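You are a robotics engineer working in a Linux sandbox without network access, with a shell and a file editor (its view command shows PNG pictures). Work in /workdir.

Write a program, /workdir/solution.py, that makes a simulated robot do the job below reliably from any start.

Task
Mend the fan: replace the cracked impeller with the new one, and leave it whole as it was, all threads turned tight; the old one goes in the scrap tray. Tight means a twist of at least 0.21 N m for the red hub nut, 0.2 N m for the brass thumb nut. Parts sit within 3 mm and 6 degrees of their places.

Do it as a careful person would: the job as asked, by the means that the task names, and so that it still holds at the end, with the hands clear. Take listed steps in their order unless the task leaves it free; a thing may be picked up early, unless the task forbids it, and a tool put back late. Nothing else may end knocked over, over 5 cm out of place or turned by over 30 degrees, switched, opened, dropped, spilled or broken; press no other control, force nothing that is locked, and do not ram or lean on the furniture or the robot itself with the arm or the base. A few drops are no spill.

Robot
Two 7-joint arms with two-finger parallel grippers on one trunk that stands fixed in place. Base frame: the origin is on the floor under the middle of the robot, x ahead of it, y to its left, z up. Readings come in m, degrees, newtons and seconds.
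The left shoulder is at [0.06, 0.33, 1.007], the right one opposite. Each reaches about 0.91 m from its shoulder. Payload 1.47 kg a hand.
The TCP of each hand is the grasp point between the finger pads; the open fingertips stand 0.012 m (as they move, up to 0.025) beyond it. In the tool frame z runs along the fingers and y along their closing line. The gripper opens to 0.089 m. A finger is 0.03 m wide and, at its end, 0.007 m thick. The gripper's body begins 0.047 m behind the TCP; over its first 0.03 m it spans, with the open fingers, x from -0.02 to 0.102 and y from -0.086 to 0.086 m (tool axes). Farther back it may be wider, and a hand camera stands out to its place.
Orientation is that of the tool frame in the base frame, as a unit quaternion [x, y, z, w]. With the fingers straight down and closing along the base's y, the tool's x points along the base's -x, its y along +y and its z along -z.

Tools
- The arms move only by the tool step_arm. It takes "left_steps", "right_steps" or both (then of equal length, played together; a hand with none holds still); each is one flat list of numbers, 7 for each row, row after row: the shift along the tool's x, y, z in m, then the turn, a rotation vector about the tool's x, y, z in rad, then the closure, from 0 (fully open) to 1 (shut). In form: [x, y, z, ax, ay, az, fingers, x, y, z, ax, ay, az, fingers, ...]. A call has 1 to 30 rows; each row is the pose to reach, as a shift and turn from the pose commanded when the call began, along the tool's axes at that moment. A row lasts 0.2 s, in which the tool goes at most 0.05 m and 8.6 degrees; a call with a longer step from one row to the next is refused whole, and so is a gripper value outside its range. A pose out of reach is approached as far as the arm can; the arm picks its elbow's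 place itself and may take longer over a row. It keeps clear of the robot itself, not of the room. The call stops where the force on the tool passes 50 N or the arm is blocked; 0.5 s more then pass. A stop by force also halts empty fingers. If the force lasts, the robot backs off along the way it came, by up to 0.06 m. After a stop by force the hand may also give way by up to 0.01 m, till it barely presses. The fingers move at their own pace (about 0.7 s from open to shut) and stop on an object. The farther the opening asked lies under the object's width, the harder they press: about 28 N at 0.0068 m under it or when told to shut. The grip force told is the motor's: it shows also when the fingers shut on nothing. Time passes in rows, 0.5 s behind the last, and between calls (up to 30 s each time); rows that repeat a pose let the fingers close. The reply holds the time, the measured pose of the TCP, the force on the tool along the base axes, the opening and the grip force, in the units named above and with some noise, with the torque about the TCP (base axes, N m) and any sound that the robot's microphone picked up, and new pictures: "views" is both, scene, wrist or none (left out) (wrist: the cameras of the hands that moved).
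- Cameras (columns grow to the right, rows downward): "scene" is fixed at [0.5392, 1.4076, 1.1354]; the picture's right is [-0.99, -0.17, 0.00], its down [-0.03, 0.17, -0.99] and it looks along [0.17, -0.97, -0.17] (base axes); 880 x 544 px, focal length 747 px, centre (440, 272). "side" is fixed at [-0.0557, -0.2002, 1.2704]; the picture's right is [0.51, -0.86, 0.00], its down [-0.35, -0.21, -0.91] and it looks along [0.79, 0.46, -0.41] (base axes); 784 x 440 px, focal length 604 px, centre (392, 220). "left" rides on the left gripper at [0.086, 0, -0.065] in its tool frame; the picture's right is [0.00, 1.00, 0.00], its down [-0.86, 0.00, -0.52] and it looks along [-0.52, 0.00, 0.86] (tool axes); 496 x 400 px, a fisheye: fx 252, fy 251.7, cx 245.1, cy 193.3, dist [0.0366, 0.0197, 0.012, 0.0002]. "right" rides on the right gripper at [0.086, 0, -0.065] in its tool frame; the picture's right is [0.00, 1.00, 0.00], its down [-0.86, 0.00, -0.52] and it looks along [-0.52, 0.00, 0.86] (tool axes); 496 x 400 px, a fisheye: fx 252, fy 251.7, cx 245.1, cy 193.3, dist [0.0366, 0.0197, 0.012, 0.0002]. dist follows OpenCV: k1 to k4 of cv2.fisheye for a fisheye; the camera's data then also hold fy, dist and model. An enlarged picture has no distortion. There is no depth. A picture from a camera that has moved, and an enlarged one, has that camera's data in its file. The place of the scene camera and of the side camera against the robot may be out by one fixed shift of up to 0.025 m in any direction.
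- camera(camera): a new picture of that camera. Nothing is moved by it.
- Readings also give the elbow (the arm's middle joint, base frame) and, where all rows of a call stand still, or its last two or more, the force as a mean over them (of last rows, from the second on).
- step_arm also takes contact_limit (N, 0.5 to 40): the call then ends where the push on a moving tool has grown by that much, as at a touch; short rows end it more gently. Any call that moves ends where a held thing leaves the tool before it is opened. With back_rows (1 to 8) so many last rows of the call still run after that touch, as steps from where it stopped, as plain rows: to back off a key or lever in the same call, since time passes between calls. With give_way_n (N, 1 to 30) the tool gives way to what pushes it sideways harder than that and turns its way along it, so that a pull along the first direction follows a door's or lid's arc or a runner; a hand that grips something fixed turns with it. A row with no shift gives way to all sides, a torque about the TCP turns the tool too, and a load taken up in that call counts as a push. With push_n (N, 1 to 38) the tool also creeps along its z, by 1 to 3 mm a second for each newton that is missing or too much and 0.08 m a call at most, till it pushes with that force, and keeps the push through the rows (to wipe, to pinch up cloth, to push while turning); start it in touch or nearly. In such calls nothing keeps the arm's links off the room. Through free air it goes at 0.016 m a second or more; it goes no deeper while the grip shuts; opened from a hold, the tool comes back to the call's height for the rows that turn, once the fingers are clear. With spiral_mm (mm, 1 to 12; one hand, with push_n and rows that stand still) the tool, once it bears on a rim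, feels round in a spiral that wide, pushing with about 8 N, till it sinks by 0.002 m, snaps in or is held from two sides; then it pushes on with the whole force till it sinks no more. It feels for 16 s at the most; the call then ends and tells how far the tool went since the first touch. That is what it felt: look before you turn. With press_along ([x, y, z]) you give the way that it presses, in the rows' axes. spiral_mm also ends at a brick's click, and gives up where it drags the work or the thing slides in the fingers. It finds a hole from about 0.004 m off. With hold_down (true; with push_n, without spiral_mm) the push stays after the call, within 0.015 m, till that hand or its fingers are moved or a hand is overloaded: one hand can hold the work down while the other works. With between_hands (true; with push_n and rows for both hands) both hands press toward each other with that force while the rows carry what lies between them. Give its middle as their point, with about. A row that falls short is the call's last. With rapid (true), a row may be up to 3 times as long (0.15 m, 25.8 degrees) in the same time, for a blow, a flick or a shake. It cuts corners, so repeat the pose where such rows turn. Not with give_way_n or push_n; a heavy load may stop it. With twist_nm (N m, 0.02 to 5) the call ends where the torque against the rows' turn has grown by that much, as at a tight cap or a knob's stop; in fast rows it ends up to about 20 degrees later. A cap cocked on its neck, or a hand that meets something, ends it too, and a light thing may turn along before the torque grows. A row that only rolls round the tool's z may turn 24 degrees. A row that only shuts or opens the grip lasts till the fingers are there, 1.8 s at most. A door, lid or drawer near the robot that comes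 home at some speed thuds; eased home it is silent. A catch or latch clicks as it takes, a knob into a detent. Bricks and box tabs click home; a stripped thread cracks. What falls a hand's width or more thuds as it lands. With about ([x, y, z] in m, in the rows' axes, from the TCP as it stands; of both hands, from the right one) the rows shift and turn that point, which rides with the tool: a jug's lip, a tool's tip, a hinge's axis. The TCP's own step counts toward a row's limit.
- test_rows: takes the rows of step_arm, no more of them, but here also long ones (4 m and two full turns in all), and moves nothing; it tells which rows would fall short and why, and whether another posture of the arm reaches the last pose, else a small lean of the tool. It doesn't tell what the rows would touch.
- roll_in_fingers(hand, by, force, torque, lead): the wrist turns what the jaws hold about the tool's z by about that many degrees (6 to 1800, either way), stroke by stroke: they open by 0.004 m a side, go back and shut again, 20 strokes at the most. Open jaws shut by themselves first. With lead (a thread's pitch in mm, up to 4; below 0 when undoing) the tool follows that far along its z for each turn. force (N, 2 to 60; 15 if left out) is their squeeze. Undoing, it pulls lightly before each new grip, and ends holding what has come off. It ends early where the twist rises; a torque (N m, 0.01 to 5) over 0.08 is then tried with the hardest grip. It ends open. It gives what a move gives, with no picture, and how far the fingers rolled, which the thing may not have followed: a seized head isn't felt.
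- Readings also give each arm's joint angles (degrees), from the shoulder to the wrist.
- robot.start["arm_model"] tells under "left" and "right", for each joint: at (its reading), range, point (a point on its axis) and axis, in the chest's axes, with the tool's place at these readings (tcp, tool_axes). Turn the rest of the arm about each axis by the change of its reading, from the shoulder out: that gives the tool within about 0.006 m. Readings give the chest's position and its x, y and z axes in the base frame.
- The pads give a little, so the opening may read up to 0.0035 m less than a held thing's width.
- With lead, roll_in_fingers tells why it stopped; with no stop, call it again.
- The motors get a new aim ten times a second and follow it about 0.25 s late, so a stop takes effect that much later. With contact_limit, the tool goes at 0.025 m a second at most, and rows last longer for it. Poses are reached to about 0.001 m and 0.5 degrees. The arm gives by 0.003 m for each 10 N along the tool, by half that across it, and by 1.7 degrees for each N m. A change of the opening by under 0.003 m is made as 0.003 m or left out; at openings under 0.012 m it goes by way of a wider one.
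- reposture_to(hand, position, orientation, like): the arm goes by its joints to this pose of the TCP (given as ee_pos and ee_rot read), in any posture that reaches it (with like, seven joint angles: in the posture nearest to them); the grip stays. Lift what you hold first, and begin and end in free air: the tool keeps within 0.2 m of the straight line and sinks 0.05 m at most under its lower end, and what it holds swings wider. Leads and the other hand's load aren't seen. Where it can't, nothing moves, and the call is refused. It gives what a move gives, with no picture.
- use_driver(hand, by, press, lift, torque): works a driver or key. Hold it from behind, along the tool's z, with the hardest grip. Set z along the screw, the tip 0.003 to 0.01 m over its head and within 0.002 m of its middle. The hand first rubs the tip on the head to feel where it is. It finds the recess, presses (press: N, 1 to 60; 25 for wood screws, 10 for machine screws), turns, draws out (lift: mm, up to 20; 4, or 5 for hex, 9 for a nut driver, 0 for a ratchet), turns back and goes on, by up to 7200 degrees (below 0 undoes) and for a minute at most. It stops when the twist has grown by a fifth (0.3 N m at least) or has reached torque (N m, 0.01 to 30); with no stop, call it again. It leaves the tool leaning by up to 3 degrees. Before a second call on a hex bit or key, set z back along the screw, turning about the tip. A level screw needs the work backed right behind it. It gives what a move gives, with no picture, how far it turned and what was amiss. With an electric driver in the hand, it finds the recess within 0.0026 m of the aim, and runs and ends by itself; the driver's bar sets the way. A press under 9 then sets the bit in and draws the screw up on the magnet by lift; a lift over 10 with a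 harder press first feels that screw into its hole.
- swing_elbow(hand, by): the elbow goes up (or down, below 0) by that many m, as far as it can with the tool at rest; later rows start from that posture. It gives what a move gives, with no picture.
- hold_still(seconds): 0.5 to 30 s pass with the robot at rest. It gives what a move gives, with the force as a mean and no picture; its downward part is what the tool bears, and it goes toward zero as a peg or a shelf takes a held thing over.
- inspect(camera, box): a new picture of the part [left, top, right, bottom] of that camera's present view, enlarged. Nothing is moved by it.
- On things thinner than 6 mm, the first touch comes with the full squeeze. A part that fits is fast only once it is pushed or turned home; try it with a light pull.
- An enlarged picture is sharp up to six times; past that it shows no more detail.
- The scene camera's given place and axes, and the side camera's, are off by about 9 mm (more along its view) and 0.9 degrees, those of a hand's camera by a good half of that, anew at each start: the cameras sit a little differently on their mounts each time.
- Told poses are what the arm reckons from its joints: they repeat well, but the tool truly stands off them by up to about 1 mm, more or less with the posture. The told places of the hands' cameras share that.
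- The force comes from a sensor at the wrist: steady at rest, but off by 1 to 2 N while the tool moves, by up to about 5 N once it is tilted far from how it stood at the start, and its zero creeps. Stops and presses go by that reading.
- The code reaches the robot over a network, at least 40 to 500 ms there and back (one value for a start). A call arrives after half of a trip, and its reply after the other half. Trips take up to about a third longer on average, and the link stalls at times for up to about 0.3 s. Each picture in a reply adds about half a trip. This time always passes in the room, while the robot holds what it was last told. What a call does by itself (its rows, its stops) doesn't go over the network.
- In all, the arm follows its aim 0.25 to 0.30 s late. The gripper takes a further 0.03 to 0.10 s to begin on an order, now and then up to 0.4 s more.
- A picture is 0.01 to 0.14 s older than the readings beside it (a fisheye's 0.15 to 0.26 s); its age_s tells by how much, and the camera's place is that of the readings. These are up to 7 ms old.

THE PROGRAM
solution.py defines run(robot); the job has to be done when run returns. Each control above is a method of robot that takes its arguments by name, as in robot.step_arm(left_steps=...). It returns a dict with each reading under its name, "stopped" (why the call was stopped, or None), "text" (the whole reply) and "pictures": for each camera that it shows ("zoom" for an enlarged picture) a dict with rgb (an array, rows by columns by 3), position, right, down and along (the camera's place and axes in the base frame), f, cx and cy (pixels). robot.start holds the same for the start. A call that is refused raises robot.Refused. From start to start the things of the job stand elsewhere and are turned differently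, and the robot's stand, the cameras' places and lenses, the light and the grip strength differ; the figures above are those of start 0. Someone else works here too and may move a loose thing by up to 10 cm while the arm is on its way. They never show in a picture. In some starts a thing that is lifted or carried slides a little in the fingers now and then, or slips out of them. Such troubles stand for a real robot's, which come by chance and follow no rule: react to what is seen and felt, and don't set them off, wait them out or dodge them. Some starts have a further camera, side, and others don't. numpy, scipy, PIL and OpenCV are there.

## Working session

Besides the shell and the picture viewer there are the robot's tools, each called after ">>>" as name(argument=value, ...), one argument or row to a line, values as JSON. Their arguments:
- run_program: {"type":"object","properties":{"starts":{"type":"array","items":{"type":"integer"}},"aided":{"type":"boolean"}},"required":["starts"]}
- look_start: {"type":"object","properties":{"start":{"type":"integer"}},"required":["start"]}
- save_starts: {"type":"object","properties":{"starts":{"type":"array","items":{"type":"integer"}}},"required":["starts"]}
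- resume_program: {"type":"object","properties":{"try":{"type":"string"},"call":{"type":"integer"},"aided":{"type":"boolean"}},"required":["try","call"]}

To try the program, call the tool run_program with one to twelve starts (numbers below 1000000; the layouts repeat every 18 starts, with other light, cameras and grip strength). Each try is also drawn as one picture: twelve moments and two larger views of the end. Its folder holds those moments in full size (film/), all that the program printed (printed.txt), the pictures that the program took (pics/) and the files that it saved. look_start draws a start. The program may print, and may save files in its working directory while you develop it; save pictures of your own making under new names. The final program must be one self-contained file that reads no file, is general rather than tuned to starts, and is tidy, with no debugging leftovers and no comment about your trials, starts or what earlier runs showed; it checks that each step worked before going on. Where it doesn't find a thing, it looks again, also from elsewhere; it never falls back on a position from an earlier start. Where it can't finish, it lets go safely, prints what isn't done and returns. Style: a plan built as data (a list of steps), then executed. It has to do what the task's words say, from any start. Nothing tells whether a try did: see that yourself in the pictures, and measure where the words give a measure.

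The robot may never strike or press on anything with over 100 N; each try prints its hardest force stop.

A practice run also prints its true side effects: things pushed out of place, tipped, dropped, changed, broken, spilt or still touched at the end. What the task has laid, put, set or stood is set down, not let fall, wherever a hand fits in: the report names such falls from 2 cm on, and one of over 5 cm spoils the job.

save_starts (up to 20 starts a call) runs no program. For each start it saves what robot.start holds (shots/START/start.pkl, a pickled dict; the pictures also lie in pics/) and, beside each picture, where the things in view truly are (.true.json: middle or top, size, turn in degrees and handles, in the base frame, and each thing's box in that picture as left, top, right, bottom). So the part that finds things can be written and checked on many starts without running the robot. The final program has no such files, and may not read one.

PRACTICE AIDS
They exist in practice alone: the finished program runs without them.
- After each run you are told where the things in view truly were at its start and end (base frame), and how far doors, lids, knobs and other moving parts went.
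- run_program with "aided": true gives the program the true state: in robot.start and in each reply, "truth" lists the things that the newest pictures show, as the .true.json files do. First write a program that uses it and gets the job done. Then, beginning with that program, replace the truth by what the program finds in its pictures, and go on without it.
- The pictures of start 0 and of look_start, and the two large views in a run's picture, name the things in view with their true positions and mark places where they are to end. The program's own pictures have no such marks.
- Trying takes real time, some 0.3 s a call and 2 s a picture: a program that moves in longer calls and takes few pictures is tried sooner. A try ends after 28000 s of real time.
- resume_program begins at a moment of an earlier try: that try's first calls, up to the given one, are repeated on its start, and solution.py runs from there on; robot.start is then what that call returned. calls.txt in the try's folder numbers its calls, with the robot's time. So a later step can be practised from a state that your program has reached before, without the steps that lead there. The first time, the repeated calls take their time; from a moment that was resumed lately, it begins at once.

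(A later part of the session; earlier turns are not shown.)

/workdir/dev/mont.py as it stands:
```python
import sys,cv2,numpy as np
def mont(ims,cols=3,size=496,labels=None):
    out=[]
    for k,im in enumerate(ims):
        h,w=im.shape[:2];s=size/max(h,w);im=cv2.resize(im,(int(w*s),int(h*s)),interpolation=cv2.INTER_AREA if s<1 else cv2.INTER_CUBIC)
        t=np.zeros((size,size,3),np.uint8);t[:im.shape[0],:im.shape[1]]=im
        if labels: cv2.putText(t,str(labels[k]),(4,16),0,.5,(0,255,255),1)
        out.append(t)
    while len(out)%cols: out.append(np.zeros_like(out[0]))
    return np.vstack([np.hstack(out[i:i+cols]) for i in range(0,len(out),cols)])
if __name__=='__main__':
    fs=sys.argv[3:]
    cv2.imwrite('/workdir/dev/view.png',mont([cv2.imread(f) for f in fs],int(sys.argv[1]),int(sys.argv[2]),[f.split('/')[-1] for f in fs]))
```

View /workdir/dev/view.png

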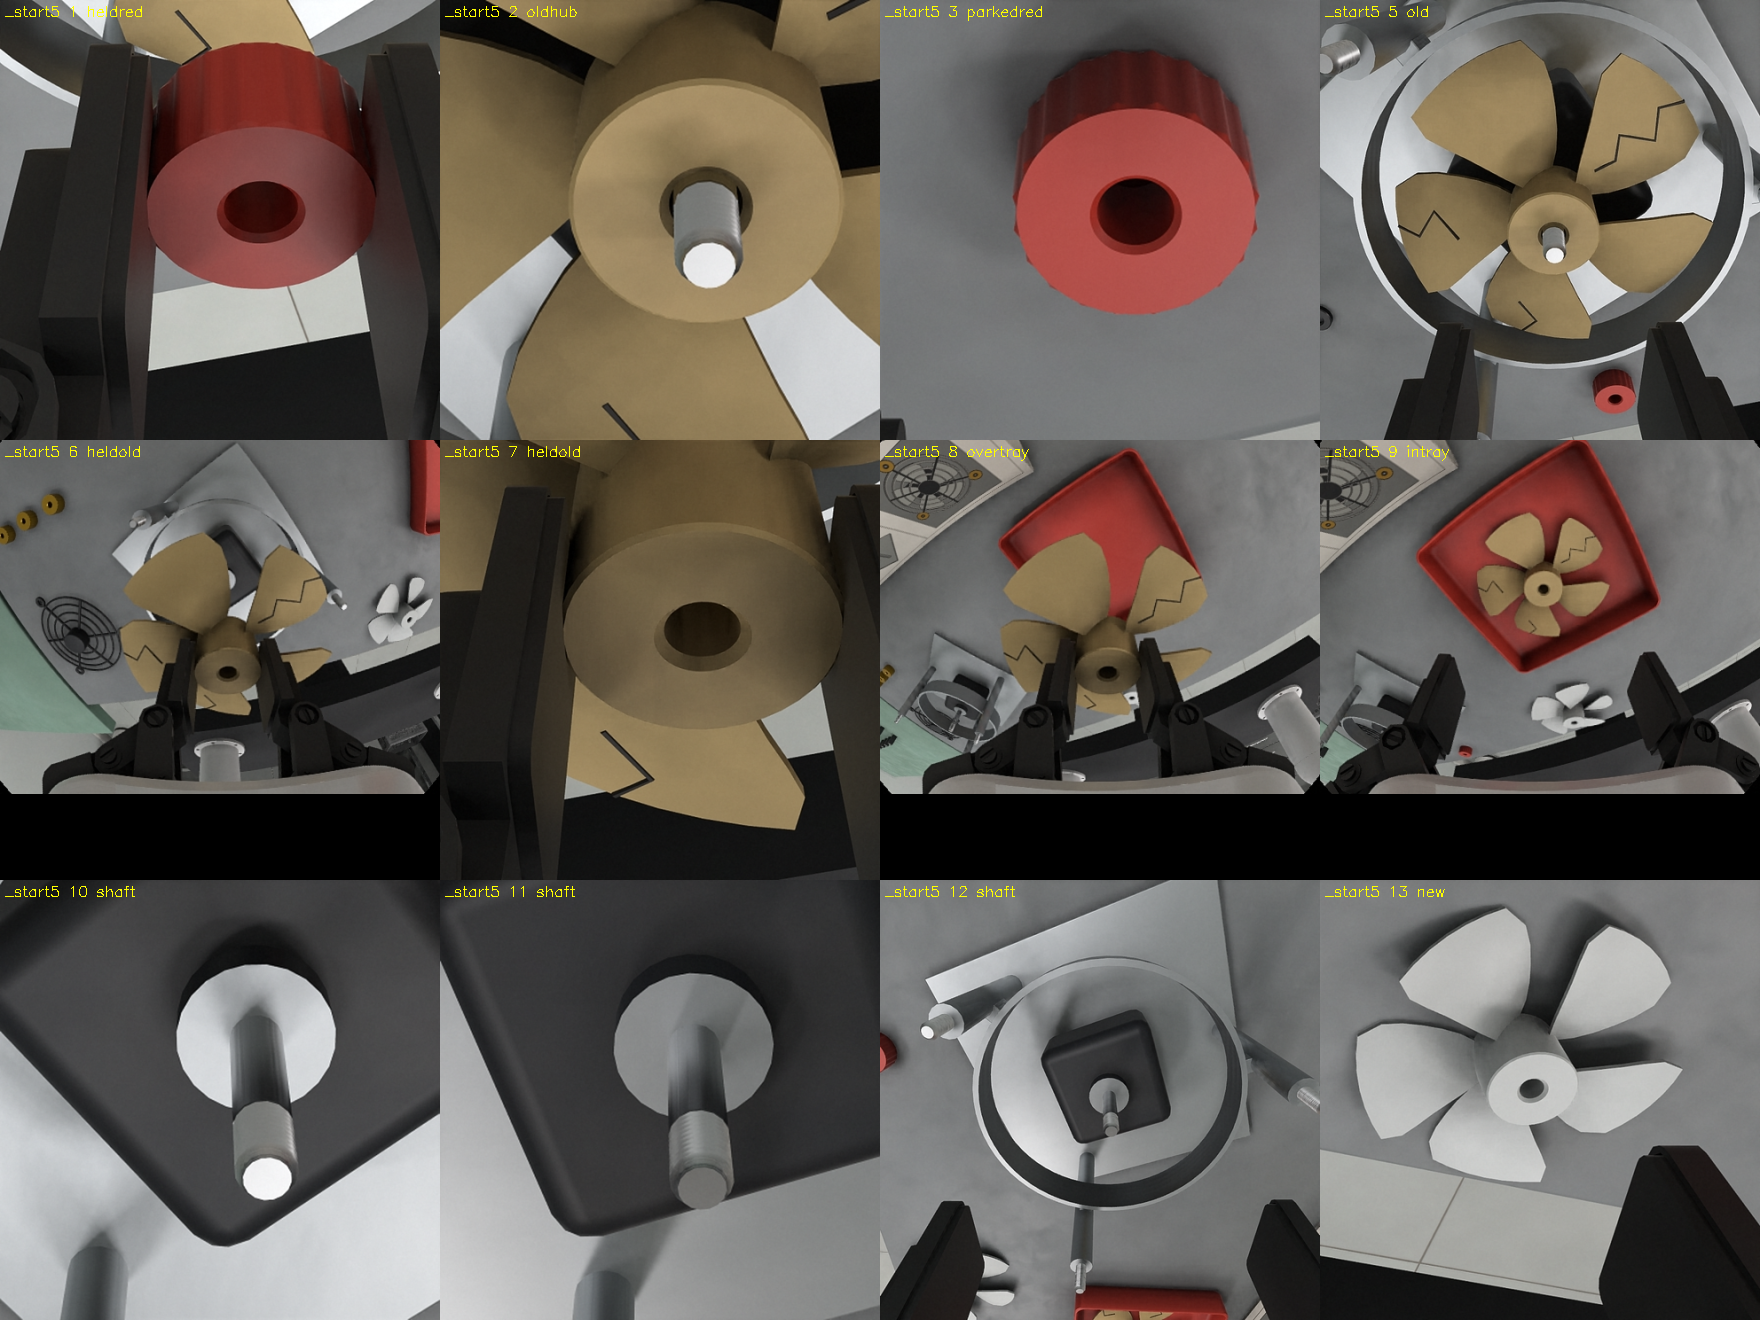

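```bash
cd /workdir; mkdir -p src; cat > src/a_vision.py <<'E'
class View:
    """A picture together with the place and axes of the camera that took it."""

    def __init__(self, picture, origin, axes):
        self.picture, self.origin, self.axes = picture, origin, axes
        self.rgb = picture["rgb"].astype(np.float32)

    def pixels(self, points):
        return project(self.picture, (points - self.origin) @ self.axes)

    def colours(self, points):
        """The colours at a two-dimensional array of points, and which of them are in view."""
        uv = self.pixels(points).astype(np.float32)
        rows, columns = self.rgb.shape[:2]
        seen = (uv[..., 0] > 1) & (uv[..., 0] < columns - 2) & (uv[..., 1] > 1) & (uv[..., 1] < rows - 2)
        return cv2.remap(self.rgb, uv[..., 0], uv[..., 1], cv2.INTER_CUBIC, borderMode=cv2.BORDER_REPLICATE), seen

    def at_height(self, point, z):
        """Where the line of sight through a point meets a height."""
        return self.origin + (point - self.origin) * (z - self.origin[2]) / (point[2] - self.origin[2])


def project(lens, local):
    """The pixels of points that are given in the camera's axes."""
    x, y, z = np.moveaxis(local, -1, 0)
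    if lens.get("model") == "fisheye":
        off = np.hypot(x, y) + 1e-12
        angle = np.minimum(np.arctan2(off, z), 1.5)
        scale = angle * np.polyval([*lens["dist"][::-1], 1], angle ** 2) / off
    else:
        scale = 1 / np.maximum(z, 1e-6)
    return np.stack([lens["cx"] + lens["f"] * x * scale, lens["cy"] + lens.get("fy", lens["f"]) * y * scale], -1)


def plane_grid(centre, half, cell, frame=np.eye(3)):
    steps = np.arange(-round(half / cell), round(half / cell) + 1) * cell
    return centre + steps[:, None, None] * frame[:, 0] + steps[None, :, None] * frame[:, 1]


def polar_grid(radius, cell):
    steps = np.arange(-int(radius / cell) - 2, int(radius / cell) + 3) * cell
    field = steps[:, None] + 1j * steps[None, :]
    return np.abs(field), np.angle(field)


def correlate(image, kernel):
    return cv2.filter2D(image.astype(np.float32), -1, kernel.astype(np.float32), borderType=cv2.BORDER_CONSTANT)


def ring_scores(colours, seen, radii, cell):
    """For each cell, how well edges run along circles round it: 1 at best, 0 by chance."""
    smooth = cv2.GaussianBlur(np.sqrt(np.maximum(colours, 0)), (0, 0), 1.0)
    gx, gy = np.gradient(smooth, axis=(0, 1))
    xx, yy, xy = (gx * gx).sum(-1), (gy * gy).sum(-1), (gx * gy).sum(-1)
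    energy = xx + yy
    weight = seen / (energy + 3 * np.median(energy[seen]) + 1e-4) if seen.any() else seen * 0.0
    r, angle = polar_grid(max(radii) + 2 * cell, cell)
    rings = [np.exp(-0.5 * ((r - radius) / (0.7 * cell)) ** 2) for radius in radii]
    kernel = sum(ring / ring.sum() for ring in rings) / len(rings)
    return (correlate((xx - yy) * weight, kernel * np.cos(2 * angle))
            + correlate(2 * xy * weight, kernel * np.sin(2 * angle)))


def search_rings(view, centre, radii, reach, frame=np.eye(3)):
    """The best middle for circles in a plane, within reach of a guess, and its score."""
    cell = max(min(max(radii) / 45, min(radii) / 12), 0.00015, reach / 250)
    grid = plane_grid(centre, reach + max(radii) + 4 * cell, cell, frame)
    scores = ring_scores(*view.colours(grid), radii, cell)
    scores[np.linalg.norm(grid - centre, axis=-1) > reach] = -1
    best = np.unravel_index(np.argmax(scores), scores.shape)
    return grid[best], float(scores[best])


def ring_edges(view, centre, radius, frame, window):
    """Points of the sharpest edge near a circle, one for each of many directions."""
    angles = np.linspace(0, 2 * np.pi, 360, endpoint=False)
    outward = np.cos(angles)[:, None] * frame[:, 0] + np.sin(angles)[:, None] * frame[:, 1]
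    step = 0.00004
    offsets = np.arange(-round(window / step) - 6, round(window / step) + 7) * step
    colours, seen = view.colours(centre + outward[:, None] * (radius + offsets)[None, :, None])
    colours = np.sqrt(np.maximum(colours, 0)).reshape(72, 5, -1, 3).mean(1)
    slope = np.linalg.norm(gaussian_filter1d(colours, 2.0, axis=1, order=1), axis=-1)[:, 5:-5]
    offsets = offsets[5:-5]
    peaks = (slope[:, 1:-1] >= slope[:, :-2]) & (slope[:, 1:-1] > slope[:, 2:])
    rating = peaks * np.sqrt(slope[:, 1:-1]) * np.exp(-0.5 * (offsets[1:-1] / (0.6 * window)) ** 2)
    rows, best = np.arange(72), rating.argmax(1) + 1
    before, top, after = slope[rows, best - 1], slope[rows, best], slope[rows, best + 1]
    found = offsets[best] + step * 0.5 * (before - after) / np.minimum(before - 2 * top + after, -1e-9)
    good = (rating.max(1) > 0) & (top > 0.02) & seen.reshape(72, -1).all(1)
    return (centre + outward[2::5] * (radius + found)[:, None])[good], np.minimum(top[good] / 0.1, 1)


def fit_rings(view, centre, radii, frame=np.eye(3), hinge=None):
    """Fit concentric circles of known size: their middle in space, their frame and the share of edge found.

    With a hinge (a unit vector) their plane may also turn about that direction.
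    """
    for window in (0.0006, 0.0004, 0.00025):
        edges = [ring_edges(view, centre, radius, frame, window) for radius in radii]
        sights = np.vstack([points for points, _ in edges]) - view.origin
        weights = np.concatenate([weight for _, weight in edges])
        wanted = np.concatenate([np.full(len(points), radius) for (points, _), radius in zip(edges, radii)])
        if len(sights) < 20:
            return centre, frame, 0.0

        def turned(x):
            return frame if hinge is None else Rotation.from_rotvec(hinge * x[3] * 0.1).as_matrix() @ frame

        def misses(x):
            middle, normal = centre + x[:3] * 0.001, turned(x)[:, 2]
            hits = view.origin + sights * ((middle - view.origin) @ normal / (sights @ normal))[:, None]
            return (np.linalg.norm(hits - middle, axis=1) - wanted) * 1000

        x = least_squares(lambda x: np.r_[misses(x) * weights, 0.01 * x], np.zeros(3 if hinge is None else 4),
                          loss="cauchy", f_scale=window * 250).x
        share = np.sum(np.abs(misses(x)) < 0.09) / (72 * len(radii))
        centre, frame = centre + x[:3] * 0.001, turned(x)
    return centre, frame, float(share)
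E
cat > dev/vis.py <<'E'
import numpy as np,cv2,pickle,sys
from scipy.spatial.transform import Rotation
from scipy.ndimage import gaussian_filter1d
from scipy.optimize import least_squares
np.set_printoptions(precision=4,suppress=True,linewidth=200)
exec(open('/workdir/src/a_vision.py').read())
sys.path.insert(0,'/workdir/dev')
from mont import mont
def load(r): return pickle.load(open(f'/workdir/runs/{r}/shots.pkl','rb'))
T0=np.array([0,-.0400,-.1002])
def mkview(s,x=np.zeros(6)):
    C=np.c_[s['right'],s['down'],s['along']]
    return View(s,s['tcp']+C@(T0+x[:3]),C@Rotation.from_rotvec(x[3:]).as_matrix())
def draw(v,c,radii,frame=np.eye(3),im=None):
    if im is None: im=v.picture['rgb'][:,:,::-1].copy()
    a=np.linspace(0,2*np.pi,48,endpoint=False)
    for r in radii:
        for u in v.pixels(c+r*(np.cos(a)[:,None]*frame[:,0]+np.sin(a)[:,None]*frame[:,1])):
            cv2.circle(im,(int(u[0]*16),int(u[1]*16)),12,(255,0,255),-1,cv2.LINE_AA,4)
    return im
E
cat > dev/cal1.py <<'E'
from vis import *
S=load('003_start5')
n=[np.array(p) for p in([.505,.117,.875],[.593,.233,.875],[.449,.252,.875])]
R=(.012,.00415)
obs=[];ims=[]
for s in S:
    if s['tag'] not in('nut','fan','grip'): continue
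    v=mkview(s)
    for k in([0] if s['tag']!='fan' else [0,1,2]):
        u=v.pixels(n[k])
        if not(30<u[0]<466 and 30<u[1]<466): continue
        c,sc=search_rings(v,n[k],R,.012);c2,f,sh=fit_rings(v,c,R)
        print(s['tag'],k,c,round(sc,2),c2,round(sh,2))
        if sh>.4: obs.append((s,k,v.axes.T@(c2-v.origin)))
        if s['tag']!='fan': ims.append(draw(v,c2,R))
def res(x):
    out=[]
    for s,k,d in obs:
        v=mkview(s,x[:6]*[.001,.001,.001,.01,.01,.01]);P=n[k]+np.r_[x[6+2*k:8+2*k]*.001,0]
        out+=list((v.at_height(v.origin+v.axes@d,.875)-P)[:2]*1000*(1 if s['tag']!='fan' else .5))
    return np.r_[out,x[:6]*[.05,.05,.05,.3,.3,.3]]
r=least_squares(res,np.zeros(12));print(r.x,'\n',r.fun)
x=r.x[:6]*[.001,.001,.001,.01,.01,.01];np.save('/workdir/dev/cal5.npy',x)
for s,k,d in obs:
    v=mkview(s,x);print(s['tag'],k,v.origin+v.axes@d)
cv2.imwrite('/workdir/dev/view.png',mont(ims,3,496))
E
cd dev; time python3 cal1.py
```

```text
nut 0 [0.5101 0.1186 0.875 ] 0.86 [0.5099 0.1191 0.8757] 0.97
fan 0 [0.5101 0.1183 0.875 ] 0.84 [0.5098 0.1191 0.8764] 0.34
fan 1 [0.5981 0.2346 0.875 ] 0.8 [0.5992 0.2348 0.8734] 0.71
fan 2 [0.4541 0.2533 0.875 ] 0.83 [0.4539 0.2533 0.8746] 0.69
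nut 0 [0.509 0.113 0.875] 0.96 [0.5097 0.1135 0.8767] 1.0
fan 0 [0.509  0.1135 0.875 ] 0.96 [0.5104 0.1145 0.8779] 0.37
fan 1 [0.5981 0.2298 0.875 ] 0.88 [0.5981 0.2298 0.8745] 0.6
fan 2 [0.4525 0.2491 0.875 ] 0.82 [0.4539 0.2478 0.8768] 0.45
nut 0 [0.5037 0.1114 0.875 ] 0.94 [0.5045 0.1111 0.8767] 1.0
fan 1 [0.5933 0.2287 0.875 ] 0.77 [0.5931 0.2271 0.8763] 0.57
fan 2 [0.4418 0.2496 0.875 ] 0.11 [0.4417 0.2499 0.8746] 0.11
nut 0 [0.4997 0.1149 0.875 ] 0.81 [0.4998 0.1137 0.8765] 0.97
fan 0 [0.4999 0.1146 0.875 ] 0.78 [0.5    0.1135 0.8766] 0.69
fan 1 [0.5967 0.2261 0.875 ] 0.1 [0.5969 0.2265 0.8747] 0.12
fan 2 [0.4426 0.2528 0.875 ] 0.84 [0.4436 0.2493 0.8766] 0.35
nut 0 [0.5013 0.1199 0.875 ] 0.77 [0.5006 0.1196 0.876 ] 0.96
fan 0 [0.501  0.1199 0.875 ] 0.73 [0.5005 0.1193 0.8764] 0.58
fan 1 [0.5914 0.2378 0.875 ] 0.75 [0.5906 0.2371 0.8756] 0.28
fan 2 [0.4445 0.2552 0.875 ] 0.83 [0.4445 0.2545 0.8754] 0.51
grip 0 [0.5034 0.1111 0.875 ] 0.87 [0.5049 0.1106 0.8764] 0.9
[-5.5426  2.1834  2.2637  0.6804  0.2862  0.3549 -0.1119 -0.4334  0.3971 -1.0704  0.4344 -1.2516] 
 [ 0.0944  0.4028 -0.1059 -0.1077  0.0607 -0.1191 -0.0098 -0.1848  0.0425  0.1005  0.039   0.0869 -0.2764  0.0663  0.0634  0.0072 -0.0429 -0.0554  0.0754 -0.1017  0.1881 -0.1194  0.1046 -0.1233
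 -0.0997  0.0322 -0.0433  0.003  -0.2771  0.1092  0.1132  0.2041  0.0858  0.1065]
nut 0 [0.505  0.1166 0.8744]
fan 1 [0.5945 0.2321 0.8732]
fan 2 [0.4492 0.2509 0.874 ]
nut 0 [0.5051 0.1165 0.8754]
fan 1 [0.5937 0.2326 0.8739]
fan 2 [0.4495 0.2509 0.875 ]
nut 0 [0.5048 0.1166 0.8753]
fan 1 [0.5936 0.2325 0.8745]
nut 0 [0.5049 0.1164 0.8752]
fan 0 [0.5051 0.1162 0.8752]
nut 0 [0.5052 0.1166 0.8747]
fan 0 [0.5051 0.1163 0.875 ]
fan 2 [0.4493 0.2516 0.8744]
grip 0 [0.5049 0.1165 0.875 ]
real	0m1.156s
user	0m1.103s
sys	0m0.138s
```

View /workdir/dev/view.png

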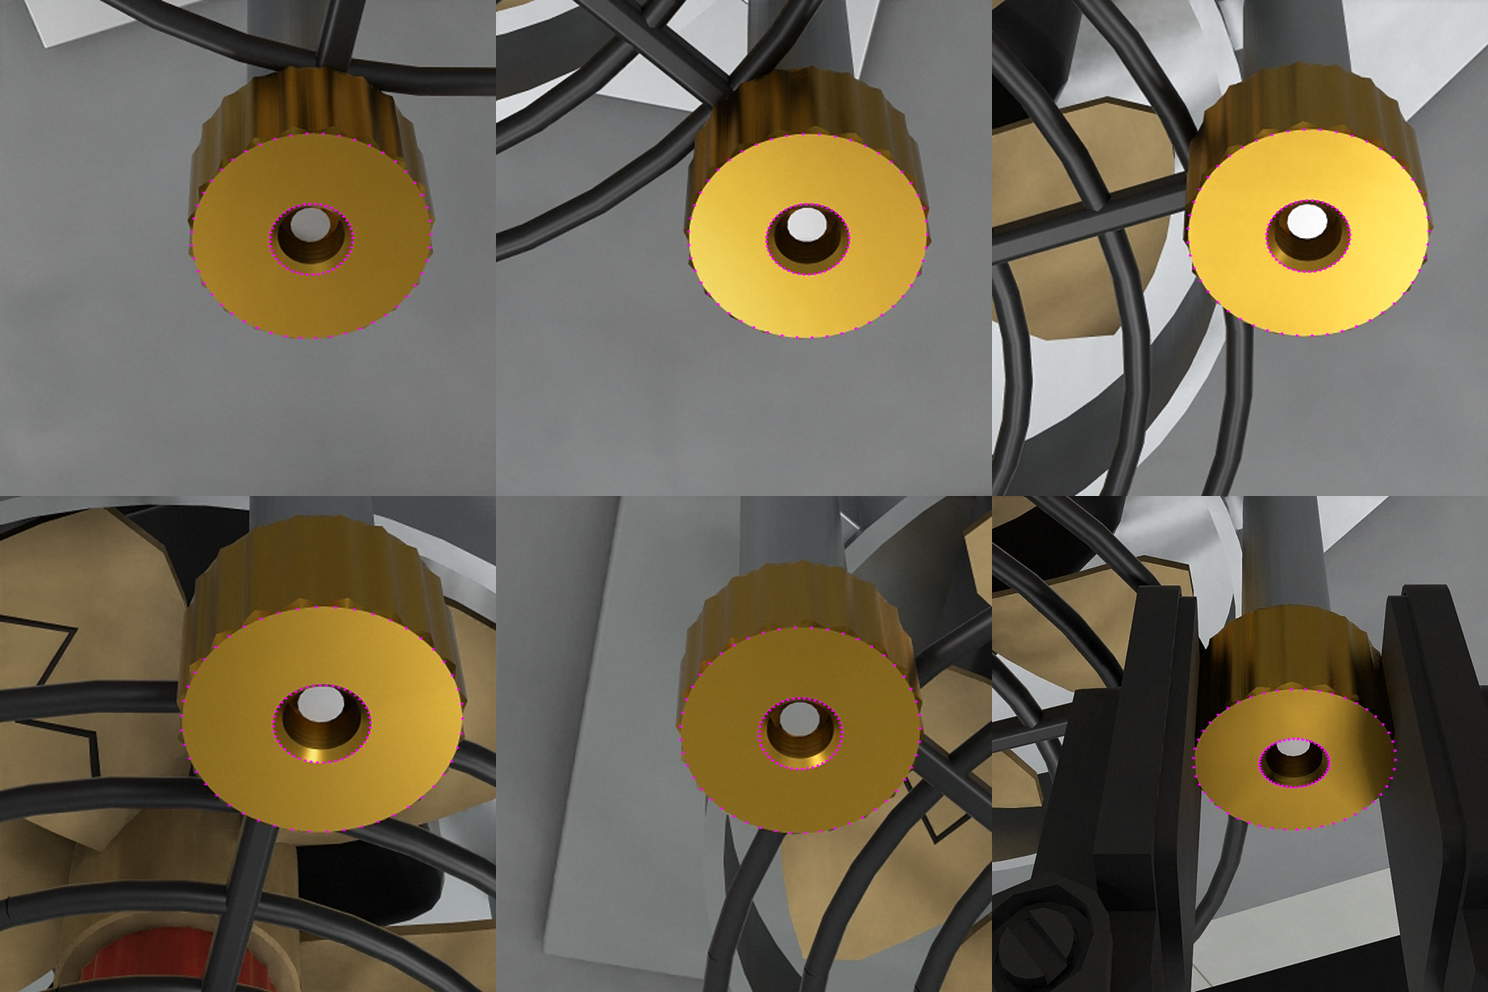

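```bash
cd /workdir && ls -la . dev src runs && cat dev/base.py && cat src/a_vision.py && cat dev/vis.py
```

```text
.:
total 44
drwxr-xr-x  8 agent agent 4096 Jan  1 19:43 .
drwxr-xr-x 22 root  root  4096 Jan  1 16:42 ..
drwxr-xr-x  2 agent agent 4096 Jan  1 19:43 dev
drwxr-xr-x  2 agent agent 4096 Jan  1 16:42 pics
drwxr-xr-x 17 agent agent 4096 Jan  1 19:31 runs
drwxr-xr-x 20 agent agent 4096 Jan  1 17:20 shots
-rw-r--r--  1 agent agent 9119 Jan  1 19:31 solution.py
drwxr-xr-x  2 agent agent 4096 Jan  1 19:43 src
drwxr-xr-x  3 agent agent 4096 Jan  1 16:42 start0

dev:
total 30856
drwxr-xr-x 2 agent agent    4096 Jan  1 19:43 .
drwxr-xr-x 8 agent agent    4096 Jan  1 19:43 ..
-rw-r--r-- 1 agent agent    5279 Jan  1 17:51 base.py
-rw-r--r-- 1 agent agent    1131 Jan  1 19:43 cal1.py
-rw-r--r-- 1 agent agent     176 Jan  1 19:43 cal5.npy
-rw-r--r-- 1 agent agent    1025 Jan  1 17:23 e1.py
-rw-r--r-- 1 agent agent    1774 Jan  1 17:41 e2.py
-rw-r--r-- 1 agent agent     989 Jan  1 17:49 e3.py
-rw-r--r-- 1 agent agent    2244 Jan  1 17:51 e4.py
-rw-r--r-- 1 agent agent     640 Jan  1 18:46 e5.py
-rw-r--r-- 1 agent agent    1039 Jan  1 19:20 e6.py
-rw-r--r-- 1 agent agent    3840 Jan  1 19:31 e7.py
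-rw-r--r-- 1 agent agent 2714629 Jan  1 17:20 m_left_0.png
-rw-r--r-- 1 agent agent 2716341 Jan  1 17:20 m_left_1.png
-rw-r--r-- 1 agent agent 2612304 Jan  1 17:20 m_right_0.png
-rw-r--r-- 1 agent agent 2754330 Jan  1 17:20 m_right_1.png
-rw-r--r-- 1 agent agent 3244400 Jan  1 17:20 m_scene_0.png
-rw-r--r-- 1 agent agent 3254429 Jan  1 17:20 m_scene_1.png
-rw-r--r-- 1 agent agent 3277163 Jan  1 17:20 m_side_0.png
-rw-r--r-- 1 agent agent 3328394 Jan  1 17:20 m_side_1.png
-rw-r--r-- 1 agent agent     746 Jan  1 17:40 mont.py
-rw-r--r-- 1 agent agent     533 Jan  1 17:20 montage.py
-rw-r--r-- 1 agent agent     482 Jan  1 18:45 show.py
-rw-r--r-- 1 agent agent    1099 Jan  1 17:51 top.py
-rw-r--r-- 1 agent agent 2847170 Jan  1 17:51 top0.png
-rw-r--r-- 1 agent agent 2904701 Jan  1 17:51 top1.png
-rw-r--r-- 1 agent agent 1841885 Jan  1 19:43 view.png
-rw-r--r-- 1 agent agent     951 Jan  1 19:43 vis.py

runs:
total 68
drwxr-xr-x 17 agent agent 4096 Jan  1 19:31 .
drwxr-xr-x  8 agent agent 4096 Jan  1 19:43 ..
drwxr-xr-x  4 agent agent 4096 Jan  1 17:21 002_start2
drwxr-xr-x  4 agent agent 4096 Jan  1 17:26 003_start5
drwxr-xr-x  4 agent agent 4096 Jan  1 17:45 004_start5
drwxr-xr-x  4 agent agent 4096 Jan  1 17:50 005_start12
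drwxr-xr-x  4 agent agent 4096 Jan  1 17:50 005_start5
drwxr-xr-x  4 agent agent 4096 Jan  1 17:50 005_start8
drwxr-xr-x  4 agent agent 4096 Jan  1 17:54 006_start10
drwxr-xr-x  4 agent agent 4096 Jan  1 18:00 006_start14
drwxr-xr-x  4 agent agent 4096 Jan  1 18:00 006_start5
drwxr-xr-x  4 agent agent 4096 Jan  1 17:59 006_start9
drwxr-xr-x  4 agent agent 4096 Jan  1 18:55 007_start5
drwxr-xr-x  4 agent agent 4096 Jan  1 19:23 008_start10
drwxr-xr-x  4 agent agent 4096 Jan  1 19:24 008_start5
drwxr-xr-x  4 agent agent 4096 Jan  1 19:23 008_start9
drwxr-xr-x  4 agent agent 4096 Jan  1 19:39 009_start5

src:
total 16
drwxr-xr-x 2 agent agent 4096 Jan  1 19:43 .
drwxr-xr-x 8 agent agent 4096 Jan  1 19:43 ..
-rw-r--r-- 1 agent agent 6179 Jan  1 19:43 a_vision.py
import numpy as np, cv2, pickle, json
from scipy.spatial.transform import Rotation as Rot
np.set_printoptions(precision=4,suppress=True,linewidth=200)
SH={'left':np.array([.06,.33,1.007]),'right':np.array([.06,-.33,1.007])}
def orient(yaw,lean=0.):
    return Rot.from_euler('z',yaw,degrees=True).as_matrix()@np.diag([1.,-1,-1])@Rot.from_euler('y',lean,degrees=True).as_matrix()
def wrap(a): return (a+180)%360-180
def project(pic,P):
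    P=np.atleast_2d(P)-pic['position']
    x,y,z=P@pic['right'],P@pic['down'],P@pic['along']
    if pic.get('model')=='fisheye':
        r=np.hypot(x,y)+1e-12; t=np.arctan2(r,z); k=pic['dist']
        d=t*(1+k[0]*t**2+k[1]*t**4+k[2]*t**6+k[3]*t**8)
        return np.c_[pic['cx']+pic['f']*d*x/r,pic['cy']+pic['fy']*d*y/r]
    return np.c_[pic['cx']+pic['f']*x/z,pic['cy']+pic['f']*y/z]
class Arm:
    def __init__(s,robot,hand):
        s.robot=robot;s.hand=hand;s.take(robot.start);s.grip=0. if s.width>.08 else 1.;s.shots=[]
        s.mount=None
        if hand in robot.start.get('pictures',{}): s.setmount(robot.start['pictures'][hand])
    def setmount(s,p):
        s.mount=dict(p); s.mount.pop('rgb')
        s.mp=s.R.T@(p['position']-s.p); s.mR=s.R.T@np.c_[p['right'],p['down'],p['along']]
    def take(s,r):
        h=s.hand;s.r=r
        if h+'_ee_pos' in r:
            s.p=np.array(r[h+'_ee_pos']);s.R=Rot.from_quat(r[h+'_ee_rot']).as_matrix()
            s.F=np.array(r[h+'_force']);s.T=np.array(r[h+'_wrist_torque']);s.width=r[h+'_width'];s.q=r[h+'_joint angles'];s.gf=r[h+'_grasp_force']
        return r
    @property
    def yaw(s): return np.degrees(np.arctan2(s.R[0,1],-s.R[1,1]))
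    def radial(s,p): d=np.array(p)-SH[s.hand];return np.degrees(np.arctan2(d[1],d[0]))
    def say(s,t=''):
        r=s.r;extra=[l for l in r['text'].split('\n') if not l.startswith(('left_','right_','chest','time','left joints','right joints','stopped in'))]
        print(t,'t',r.get('time'),'p',s.p,'yaw %.1f tilt %.1f'%(s.yaw,np.degrees(np.arccos(min(1,-s.R[2,2])))),'F',s.F,'T',s.T,'w',s.width,(r['stopped'] or '')[:90],extra or '')
    def rows(s,poses,grips,**kw):
        flat=[]
        for (p,R),g in zip(poses,grips):
            flat+=list(s.R.T@(p-s.p))+list(Rot.from_matrix(s.R.T@R).as_rotvec())+[g]
        s.grip=grips[-1]
        kw.setdefault('views','none')
        return s.take(s.robot.step_arm(**{s.hand+'_steps':[float(v) for v in flat]},**kw))
    def move(s,p,yaw=None,lean=0.,grip=None,step=.04,hold=1,**kw):
        p=np.array(p,float);g=s.grip if grip is None else grip
        y0=s.yaw; r0=s.radial(s.p); r1=s.radial(p)
        if yaw is None: yaw=y0
        dy=(r1+wrap(yaw-r1))-(r0+wrap(y0-r0))
        l0=np.degrees(np.arcsin(s.R[2,0]))
        n=max(1,int(np.ceil(max(np.linalg.norm(p-s.p)/step,np.hypot(dy,lean-l0)/7.5))))
        P=[(s.p+(p-s.p)*k/n,orient(y0+dy*k/n,l0+(lean-l0)*k/n)) for k in range(1,n+1)]
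        P+=[P[-1]]*hold
        while P:
            m=len(P) if len(P)<=22 else 20
            r=s.rows(P[:m],[g]*m,**kw);P=P[m:]
            if r['stopped']: break
        return r
    def fingers(s,g,n=1,**kw):
        s.grip=g
        return s.take(s.robot.step_arm(**{s.hand+'_steps':[0,0,0,0,0,0,g]*n},views='none',**kw))
    def cam(s):
        C=s.R@s.mR
        return dict(s.mount,position=s.p+s.R@s.mp,right=C[:,0],down=C[:,1],along=C[:,2])
    def shot(s,tag=''):
        r=s.robot.camera(camera=s.hand);p=r['pictures'][s.hand]
        if s.mount is None: s.setmount(p)
        s.shots.append(dict(p,tag=tag,tcp=s.p,R=s.R,truth=r.get('truth')));return p
    def zoom(s,P,half,tag=''):
        if s.mount is None: s.shot()
        c=s.cam();u=project(c,P)[0];h=max(38,252*half/np.linalg.norm(P-c['position']))
        box=[int(max(0,u[0]-h)),int(max(0,u[1]-h)),int(min(495,u[0]+h)),int(min(399,u[1]+h))]
        r=s.robot.inspect(camera=s.hand,box=box);p=r['pictures']['zoom']
        s.shots.append(dict(p,tag=tag,tcp=s.p,R=s.R,box=box,truth=r.get('truth')));return p
def things(r,name): return [t for t in r['truth'] if t['name']==name]
def gw(w): return float(np.clip(1-w/.089,0,1))
def tip(w): return .012-.04204+np.sqrt(.055**2-(.03547-(.089-w)/2)**2)
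def step(L,rows,tag=None,**kw):
    L.grip=rows[-1][6]
    L.take(L.robot.step_arm(**{L.hand+'_steps':[float(v) for r in rows for v in r]},views='none',**kw))
    if tag is not None: L.say(tag)
    return L.r
def tr(L,name):
    L.shot();return [(t['centre'],t['yaw'],t['tilt']) for t in L.shots[-1]['truth'] if name in t['name']]
A=np.radians(23.5)
def unscrew(L,n,d,ztip,sgn=1,maxs=16):
    ra=L.radial(n);g=gw(d+.009)
    L.move([n[0],n[1],.93],yaw=ra-141*sgn,grip=g)
    L.move([n[0],n[1],ztip+tip(d)],contact_limit=6);L.say('at nut')
    z0=L.p[2]
    for s in range(maxs):
        rows=[]
        if s: rows=[[0,0,.002,0,0,0,1],[0,0,.002,0,0,0,g]]+[[0,0,.002,0,0,sgn*A*k,g] for k in range(1,13)]
        dz=.002 if s else 0;a0=12*A*sgn if s else 0
        rows+=[[0,0,dz,0,0,a0,1]]+[[0,0,dz-.001*k*23.5/360,0,0,a0-sgn*A*k,1] for k in range(1,13)]+[[0,0,dz-.00278,0,0,a0-sgn*A*12,1]]*2
        step(L,rows);print('  s',s,'dz %.4f'%(L.p[2]-z0),L.F,L.T,L.width,L.r['stopped'])
        if L.r['stopped']: return False
        if L.F[2]>-1.6 and s>0: break
    L.move(L.p+[0,0,.02],contact_limit=4);L.say('lifted')
    return True
class View:
    """A picture together with the place and axes of the camera that took it."""

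    def __init__(self, picture, origin, axes):
        self.picture, self.origin, self.axes = picture, origin, axes
        self.rgb = picture["rgb"].astype(np.float32)

    def pixels(self, points):
        return project(self.picture, (points - self.origin) @ self.axes)

    def colours(self, points):
        """The colours at a two-dimensional array of points, and which of them are in view."""
        uv = self.pixels(points).astype(np.float32)
        rows, columns = self.rgb.shape[:2]
        seen = (uv[..., 0] > 1) & (uv[..., 0] < columns - 2) & (uv[..., 1] > 1) & (uv[..., 1] < rows - 2)
        return cv2.remap(self.rgb, uv[..., 0], uv[..., 1], cv2.INTER_CUBIC, borderMode=cv2.BORDER_REPLICATE), seen

    def at_height(self, point, z):
        """Where the line of sight through a point meets a height."""
        return self.origin + (point - self.origin) * (z - self.origin[2]) / (point[2] - self.origin[2])


def project(lens, local):
    """The pixels of points that are given in the camera's axes."""
    x, y, z = np.moveaxis(local, -1, 0)
    if lens.get("model") == "fisheye":
        off = np.hypot(x, y) + 1e-12
        angle = np.minimum(np.arctan2(off, z), 1.5)
        scale = angle * np.polyval([*lens["dist"][::-1], 1], angle ** 2) / off
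    else:
        scale = 1 / np.maximum(z, 1e-6)
    return np.stack([lens["cx"] + lens["f"] * x * scale, lens["cy"] + lens.get("fy", lens["f"]) * y * scale], -1)


def plane_grid(centre, half, cell, frame=np.eye(3)):
    steps = np.arange(-round(half / cell), round(half / cell) + 1) * cell
    return centre + steps[:, None, None] * frame[:, 0] + steps[None, :, None] * frame[:, 1]


def polar_grid(radius, cell):
    steps = np.arange(-int(radius / cell) - 2, int(radius / cell) + 3) * cell
    field = steps[:, None] + 1j * steps[None, :]
    return np.abs(field), np.angle(field)


def correlate(image, kernel):
    return cv2.filter2D(image.astype(np.float32), -1, kernel.astype(np.float32), borderType=cv2.BORDER_CONSTANT)


def ring_scores(colours, seen, radii, cell):
    """For each cell, how well edges run along circles round it: 1 at best, 0 by chance."""
    smooth = cv2.GaussianBlur(np.sqrt(np.maximum(colours, 0)), (0, 0), 1.0)
    gx, gy = np.gradient(smooth, axis=(0, 1))
    xx, yy, xy = (gx * gx).sum(-1), (gy * gy).sum(-1), (gx * gy).sum(-1)
    energy = xx + yy
    weight = seen / (energy + 3 * np.median(energy[seen]) + 1e-4) if seen.any() else seen * 0.0
    r, angle = polar_grid(max(radii) + 2 * cell, cell)
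    rings = [np.exp(-0.5 * ((r - radius) / (0.7 * cell)) ** 2) for radius in radii]
    kernel = sum(ring / ring.sum() for ring in rings) / len(rings)
    return (correlate((xx - yy) * weight, kernel * np.cos(2 * angle))
            + correlate(2 * xy * weight, kernel * np.sin(2 * angle)))


def search_rings(view, centre, radii, reach, frame=np.eye(3)):
    """The best middle for circles in a plane, within reach of a guess, and its score."""
    cell = max(min(max(radii) / 45, min(radii) / 12), 0.00015, reach / 250)
    grid = plane_grid(centre, reach + max(radii) + 4 * cell, cell, frame)
    scores = ring_scores(*view.colours(grid), radii, cell)
    scores[np.linalg.norm(grid - centre, axis=-1) > reach] = -1
    best = np.unravel_index(np.argmax(scores), scores.shape)
    return grid[best], float(scores[best])


def ring_edges(view, centre, radius, frame, window):
    """Points of the sharpest edge near a circle, one for each of many directions."""
    angles = np.linspace(0, 2 * np.pi, 360, endpoint=False)
    outward = np.cos(angles)[:, None] * frame[:, 0] + np.sin(angles)[:, None] * frame[:, 1]
    step = 0.00004
    offsets = np.arange(-round(window / step) - 6, round(window / step) + 7) * step
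    colours, seen = view.colours(centre + outward[:, None] * (radius + offsets)[None, :, None])
    colours = np.sqrt(np.maximum(colours, 0)).reshape(72, 5, -1, 3).mean(1)
    slope = np.linalg.norm(gaussian_filter1d(colours, 2.0, axis=1, order=1), axis=-1)[:, 5:-5]
    offsets = offsets[5:-5]
    peaks = (slope[:, 1:-1] >= slope[:, :-2]) & (slope[:, 1:-1] > slope[:, 2:])
    rating = peaks * np.sqrt(slope[:, 1:-1]) * np.exp(-0.5 * (offsets[1:-1] / (0.6 * window)) ** 2)
    rows, best = np.arange(72), rating.argmax(1) + 1
    before, top, after = slope[rows, best - 1], slope[rows, best], slope[rows, best + 1]
    found = offsets[best] + step * 0.5 * (before - after) / np.minimum(before - 2 * top + after, -1e-9)
    good = (rating.max(1) > 0) & (top > 0.02) & seen.reshape(72, -1).all(1)
    return (centre + outward[2::5] * (radius + found)[:, None])[good], np.minimum(top[good] / 0.1, 1)


def fit_rings(view, centre, radii, frame=np.eye(3), hinge=None):
    """Fit concentric circles of known size: their middle in space, their frame and the share of edge found.

    With a hinge (a unit vector) their plane may also turn about that direction.
    """
    for window in (0.0006, 0.0004, 0.00025):
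        edges = [ring_edges(view, centre, radius, frame, window) for radius in radii]
        sights = np.vstack([points for points, _ in edges]) - view.origin
        weights = np.concatenate([weight for _, weight in edges])
        wanted = np.concatenate([np.full(len(points), radius) for (points, _), radius in zip(edges, radii)])
        if len(sights) < 20:
            return centre, frame, 0.0

        def turned(x):
            return frame if hinge is None else Rotation.from_rotvec(hinge * x[3] * 0.1).as_matrix() @ frame

        def misses(x):
            middle, normal = centre + x[:3] * 0.001, turned(x)[:, 2]
            hits = view.origin + sights * ((middle - view.origin) @ normal / (sights @ normal))[:, None]
            return (np.linalg.norm(hits - middle, axis=1) - wanted) * 1000

        x = least_squares(lambda x: np.r_[misses(x) * weights, 0.01 * x], np.zeros(3 if hinge is None else 4),
                          loss="cauchy", f_scale=window * 250).x
        share = np.sum(np.abs(misses(x)) < 0.09) / (72 * len(radii))
        centre, frame = centre + x[:3] * 0.001, turned(x)
    return centre, frame, float(share)
import numpy as np,cv2,pickle,sys
from scipy.spatial.transform import Rotation
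from scipy.ndimage import gaussian_filter1d
from scipy.optimize import least_squares
np.set_printoptions(precision=4,suppress=True,linewidth=200)
exec(open('/workdir/src/a_vision.py').read())
sys.path.insert(0,'/workdir/dev')
from mont import mont
def load(r): return pickle.load(open(f'/workdir/runs/{r}/shots.pkl','rb'))
T0=np.array([0,-.0400,-.1002])
def mkview(s,x=np.zeros(6)):
    C=np.c_[s['right'],s['down'],s['along']]
    return View(s,s['tcp']+C@(T0+x[:3]),C@Rotation.from_rotvec(x[3:]).as_matrix())
def draw(v,c,radii,frame=np.eye(3),im=None):
    if im is None: im=v.picture['rgb'][:,:,::-1].copy()
    a=np.linspace(0,2*np.pi,48,endpoint=False)
    for r in radii:
        for u in v.pixels(c+r*(np.cos(a)[:,None]*frame[:,0]+np.sin(a)[:,None]*frame[:,1])):
            cv2.circle(im,(int(u[0]*16),int(u[1]*16)),12,(255,0,255),-1,cv2.LINE_AA,4)
    return im
```

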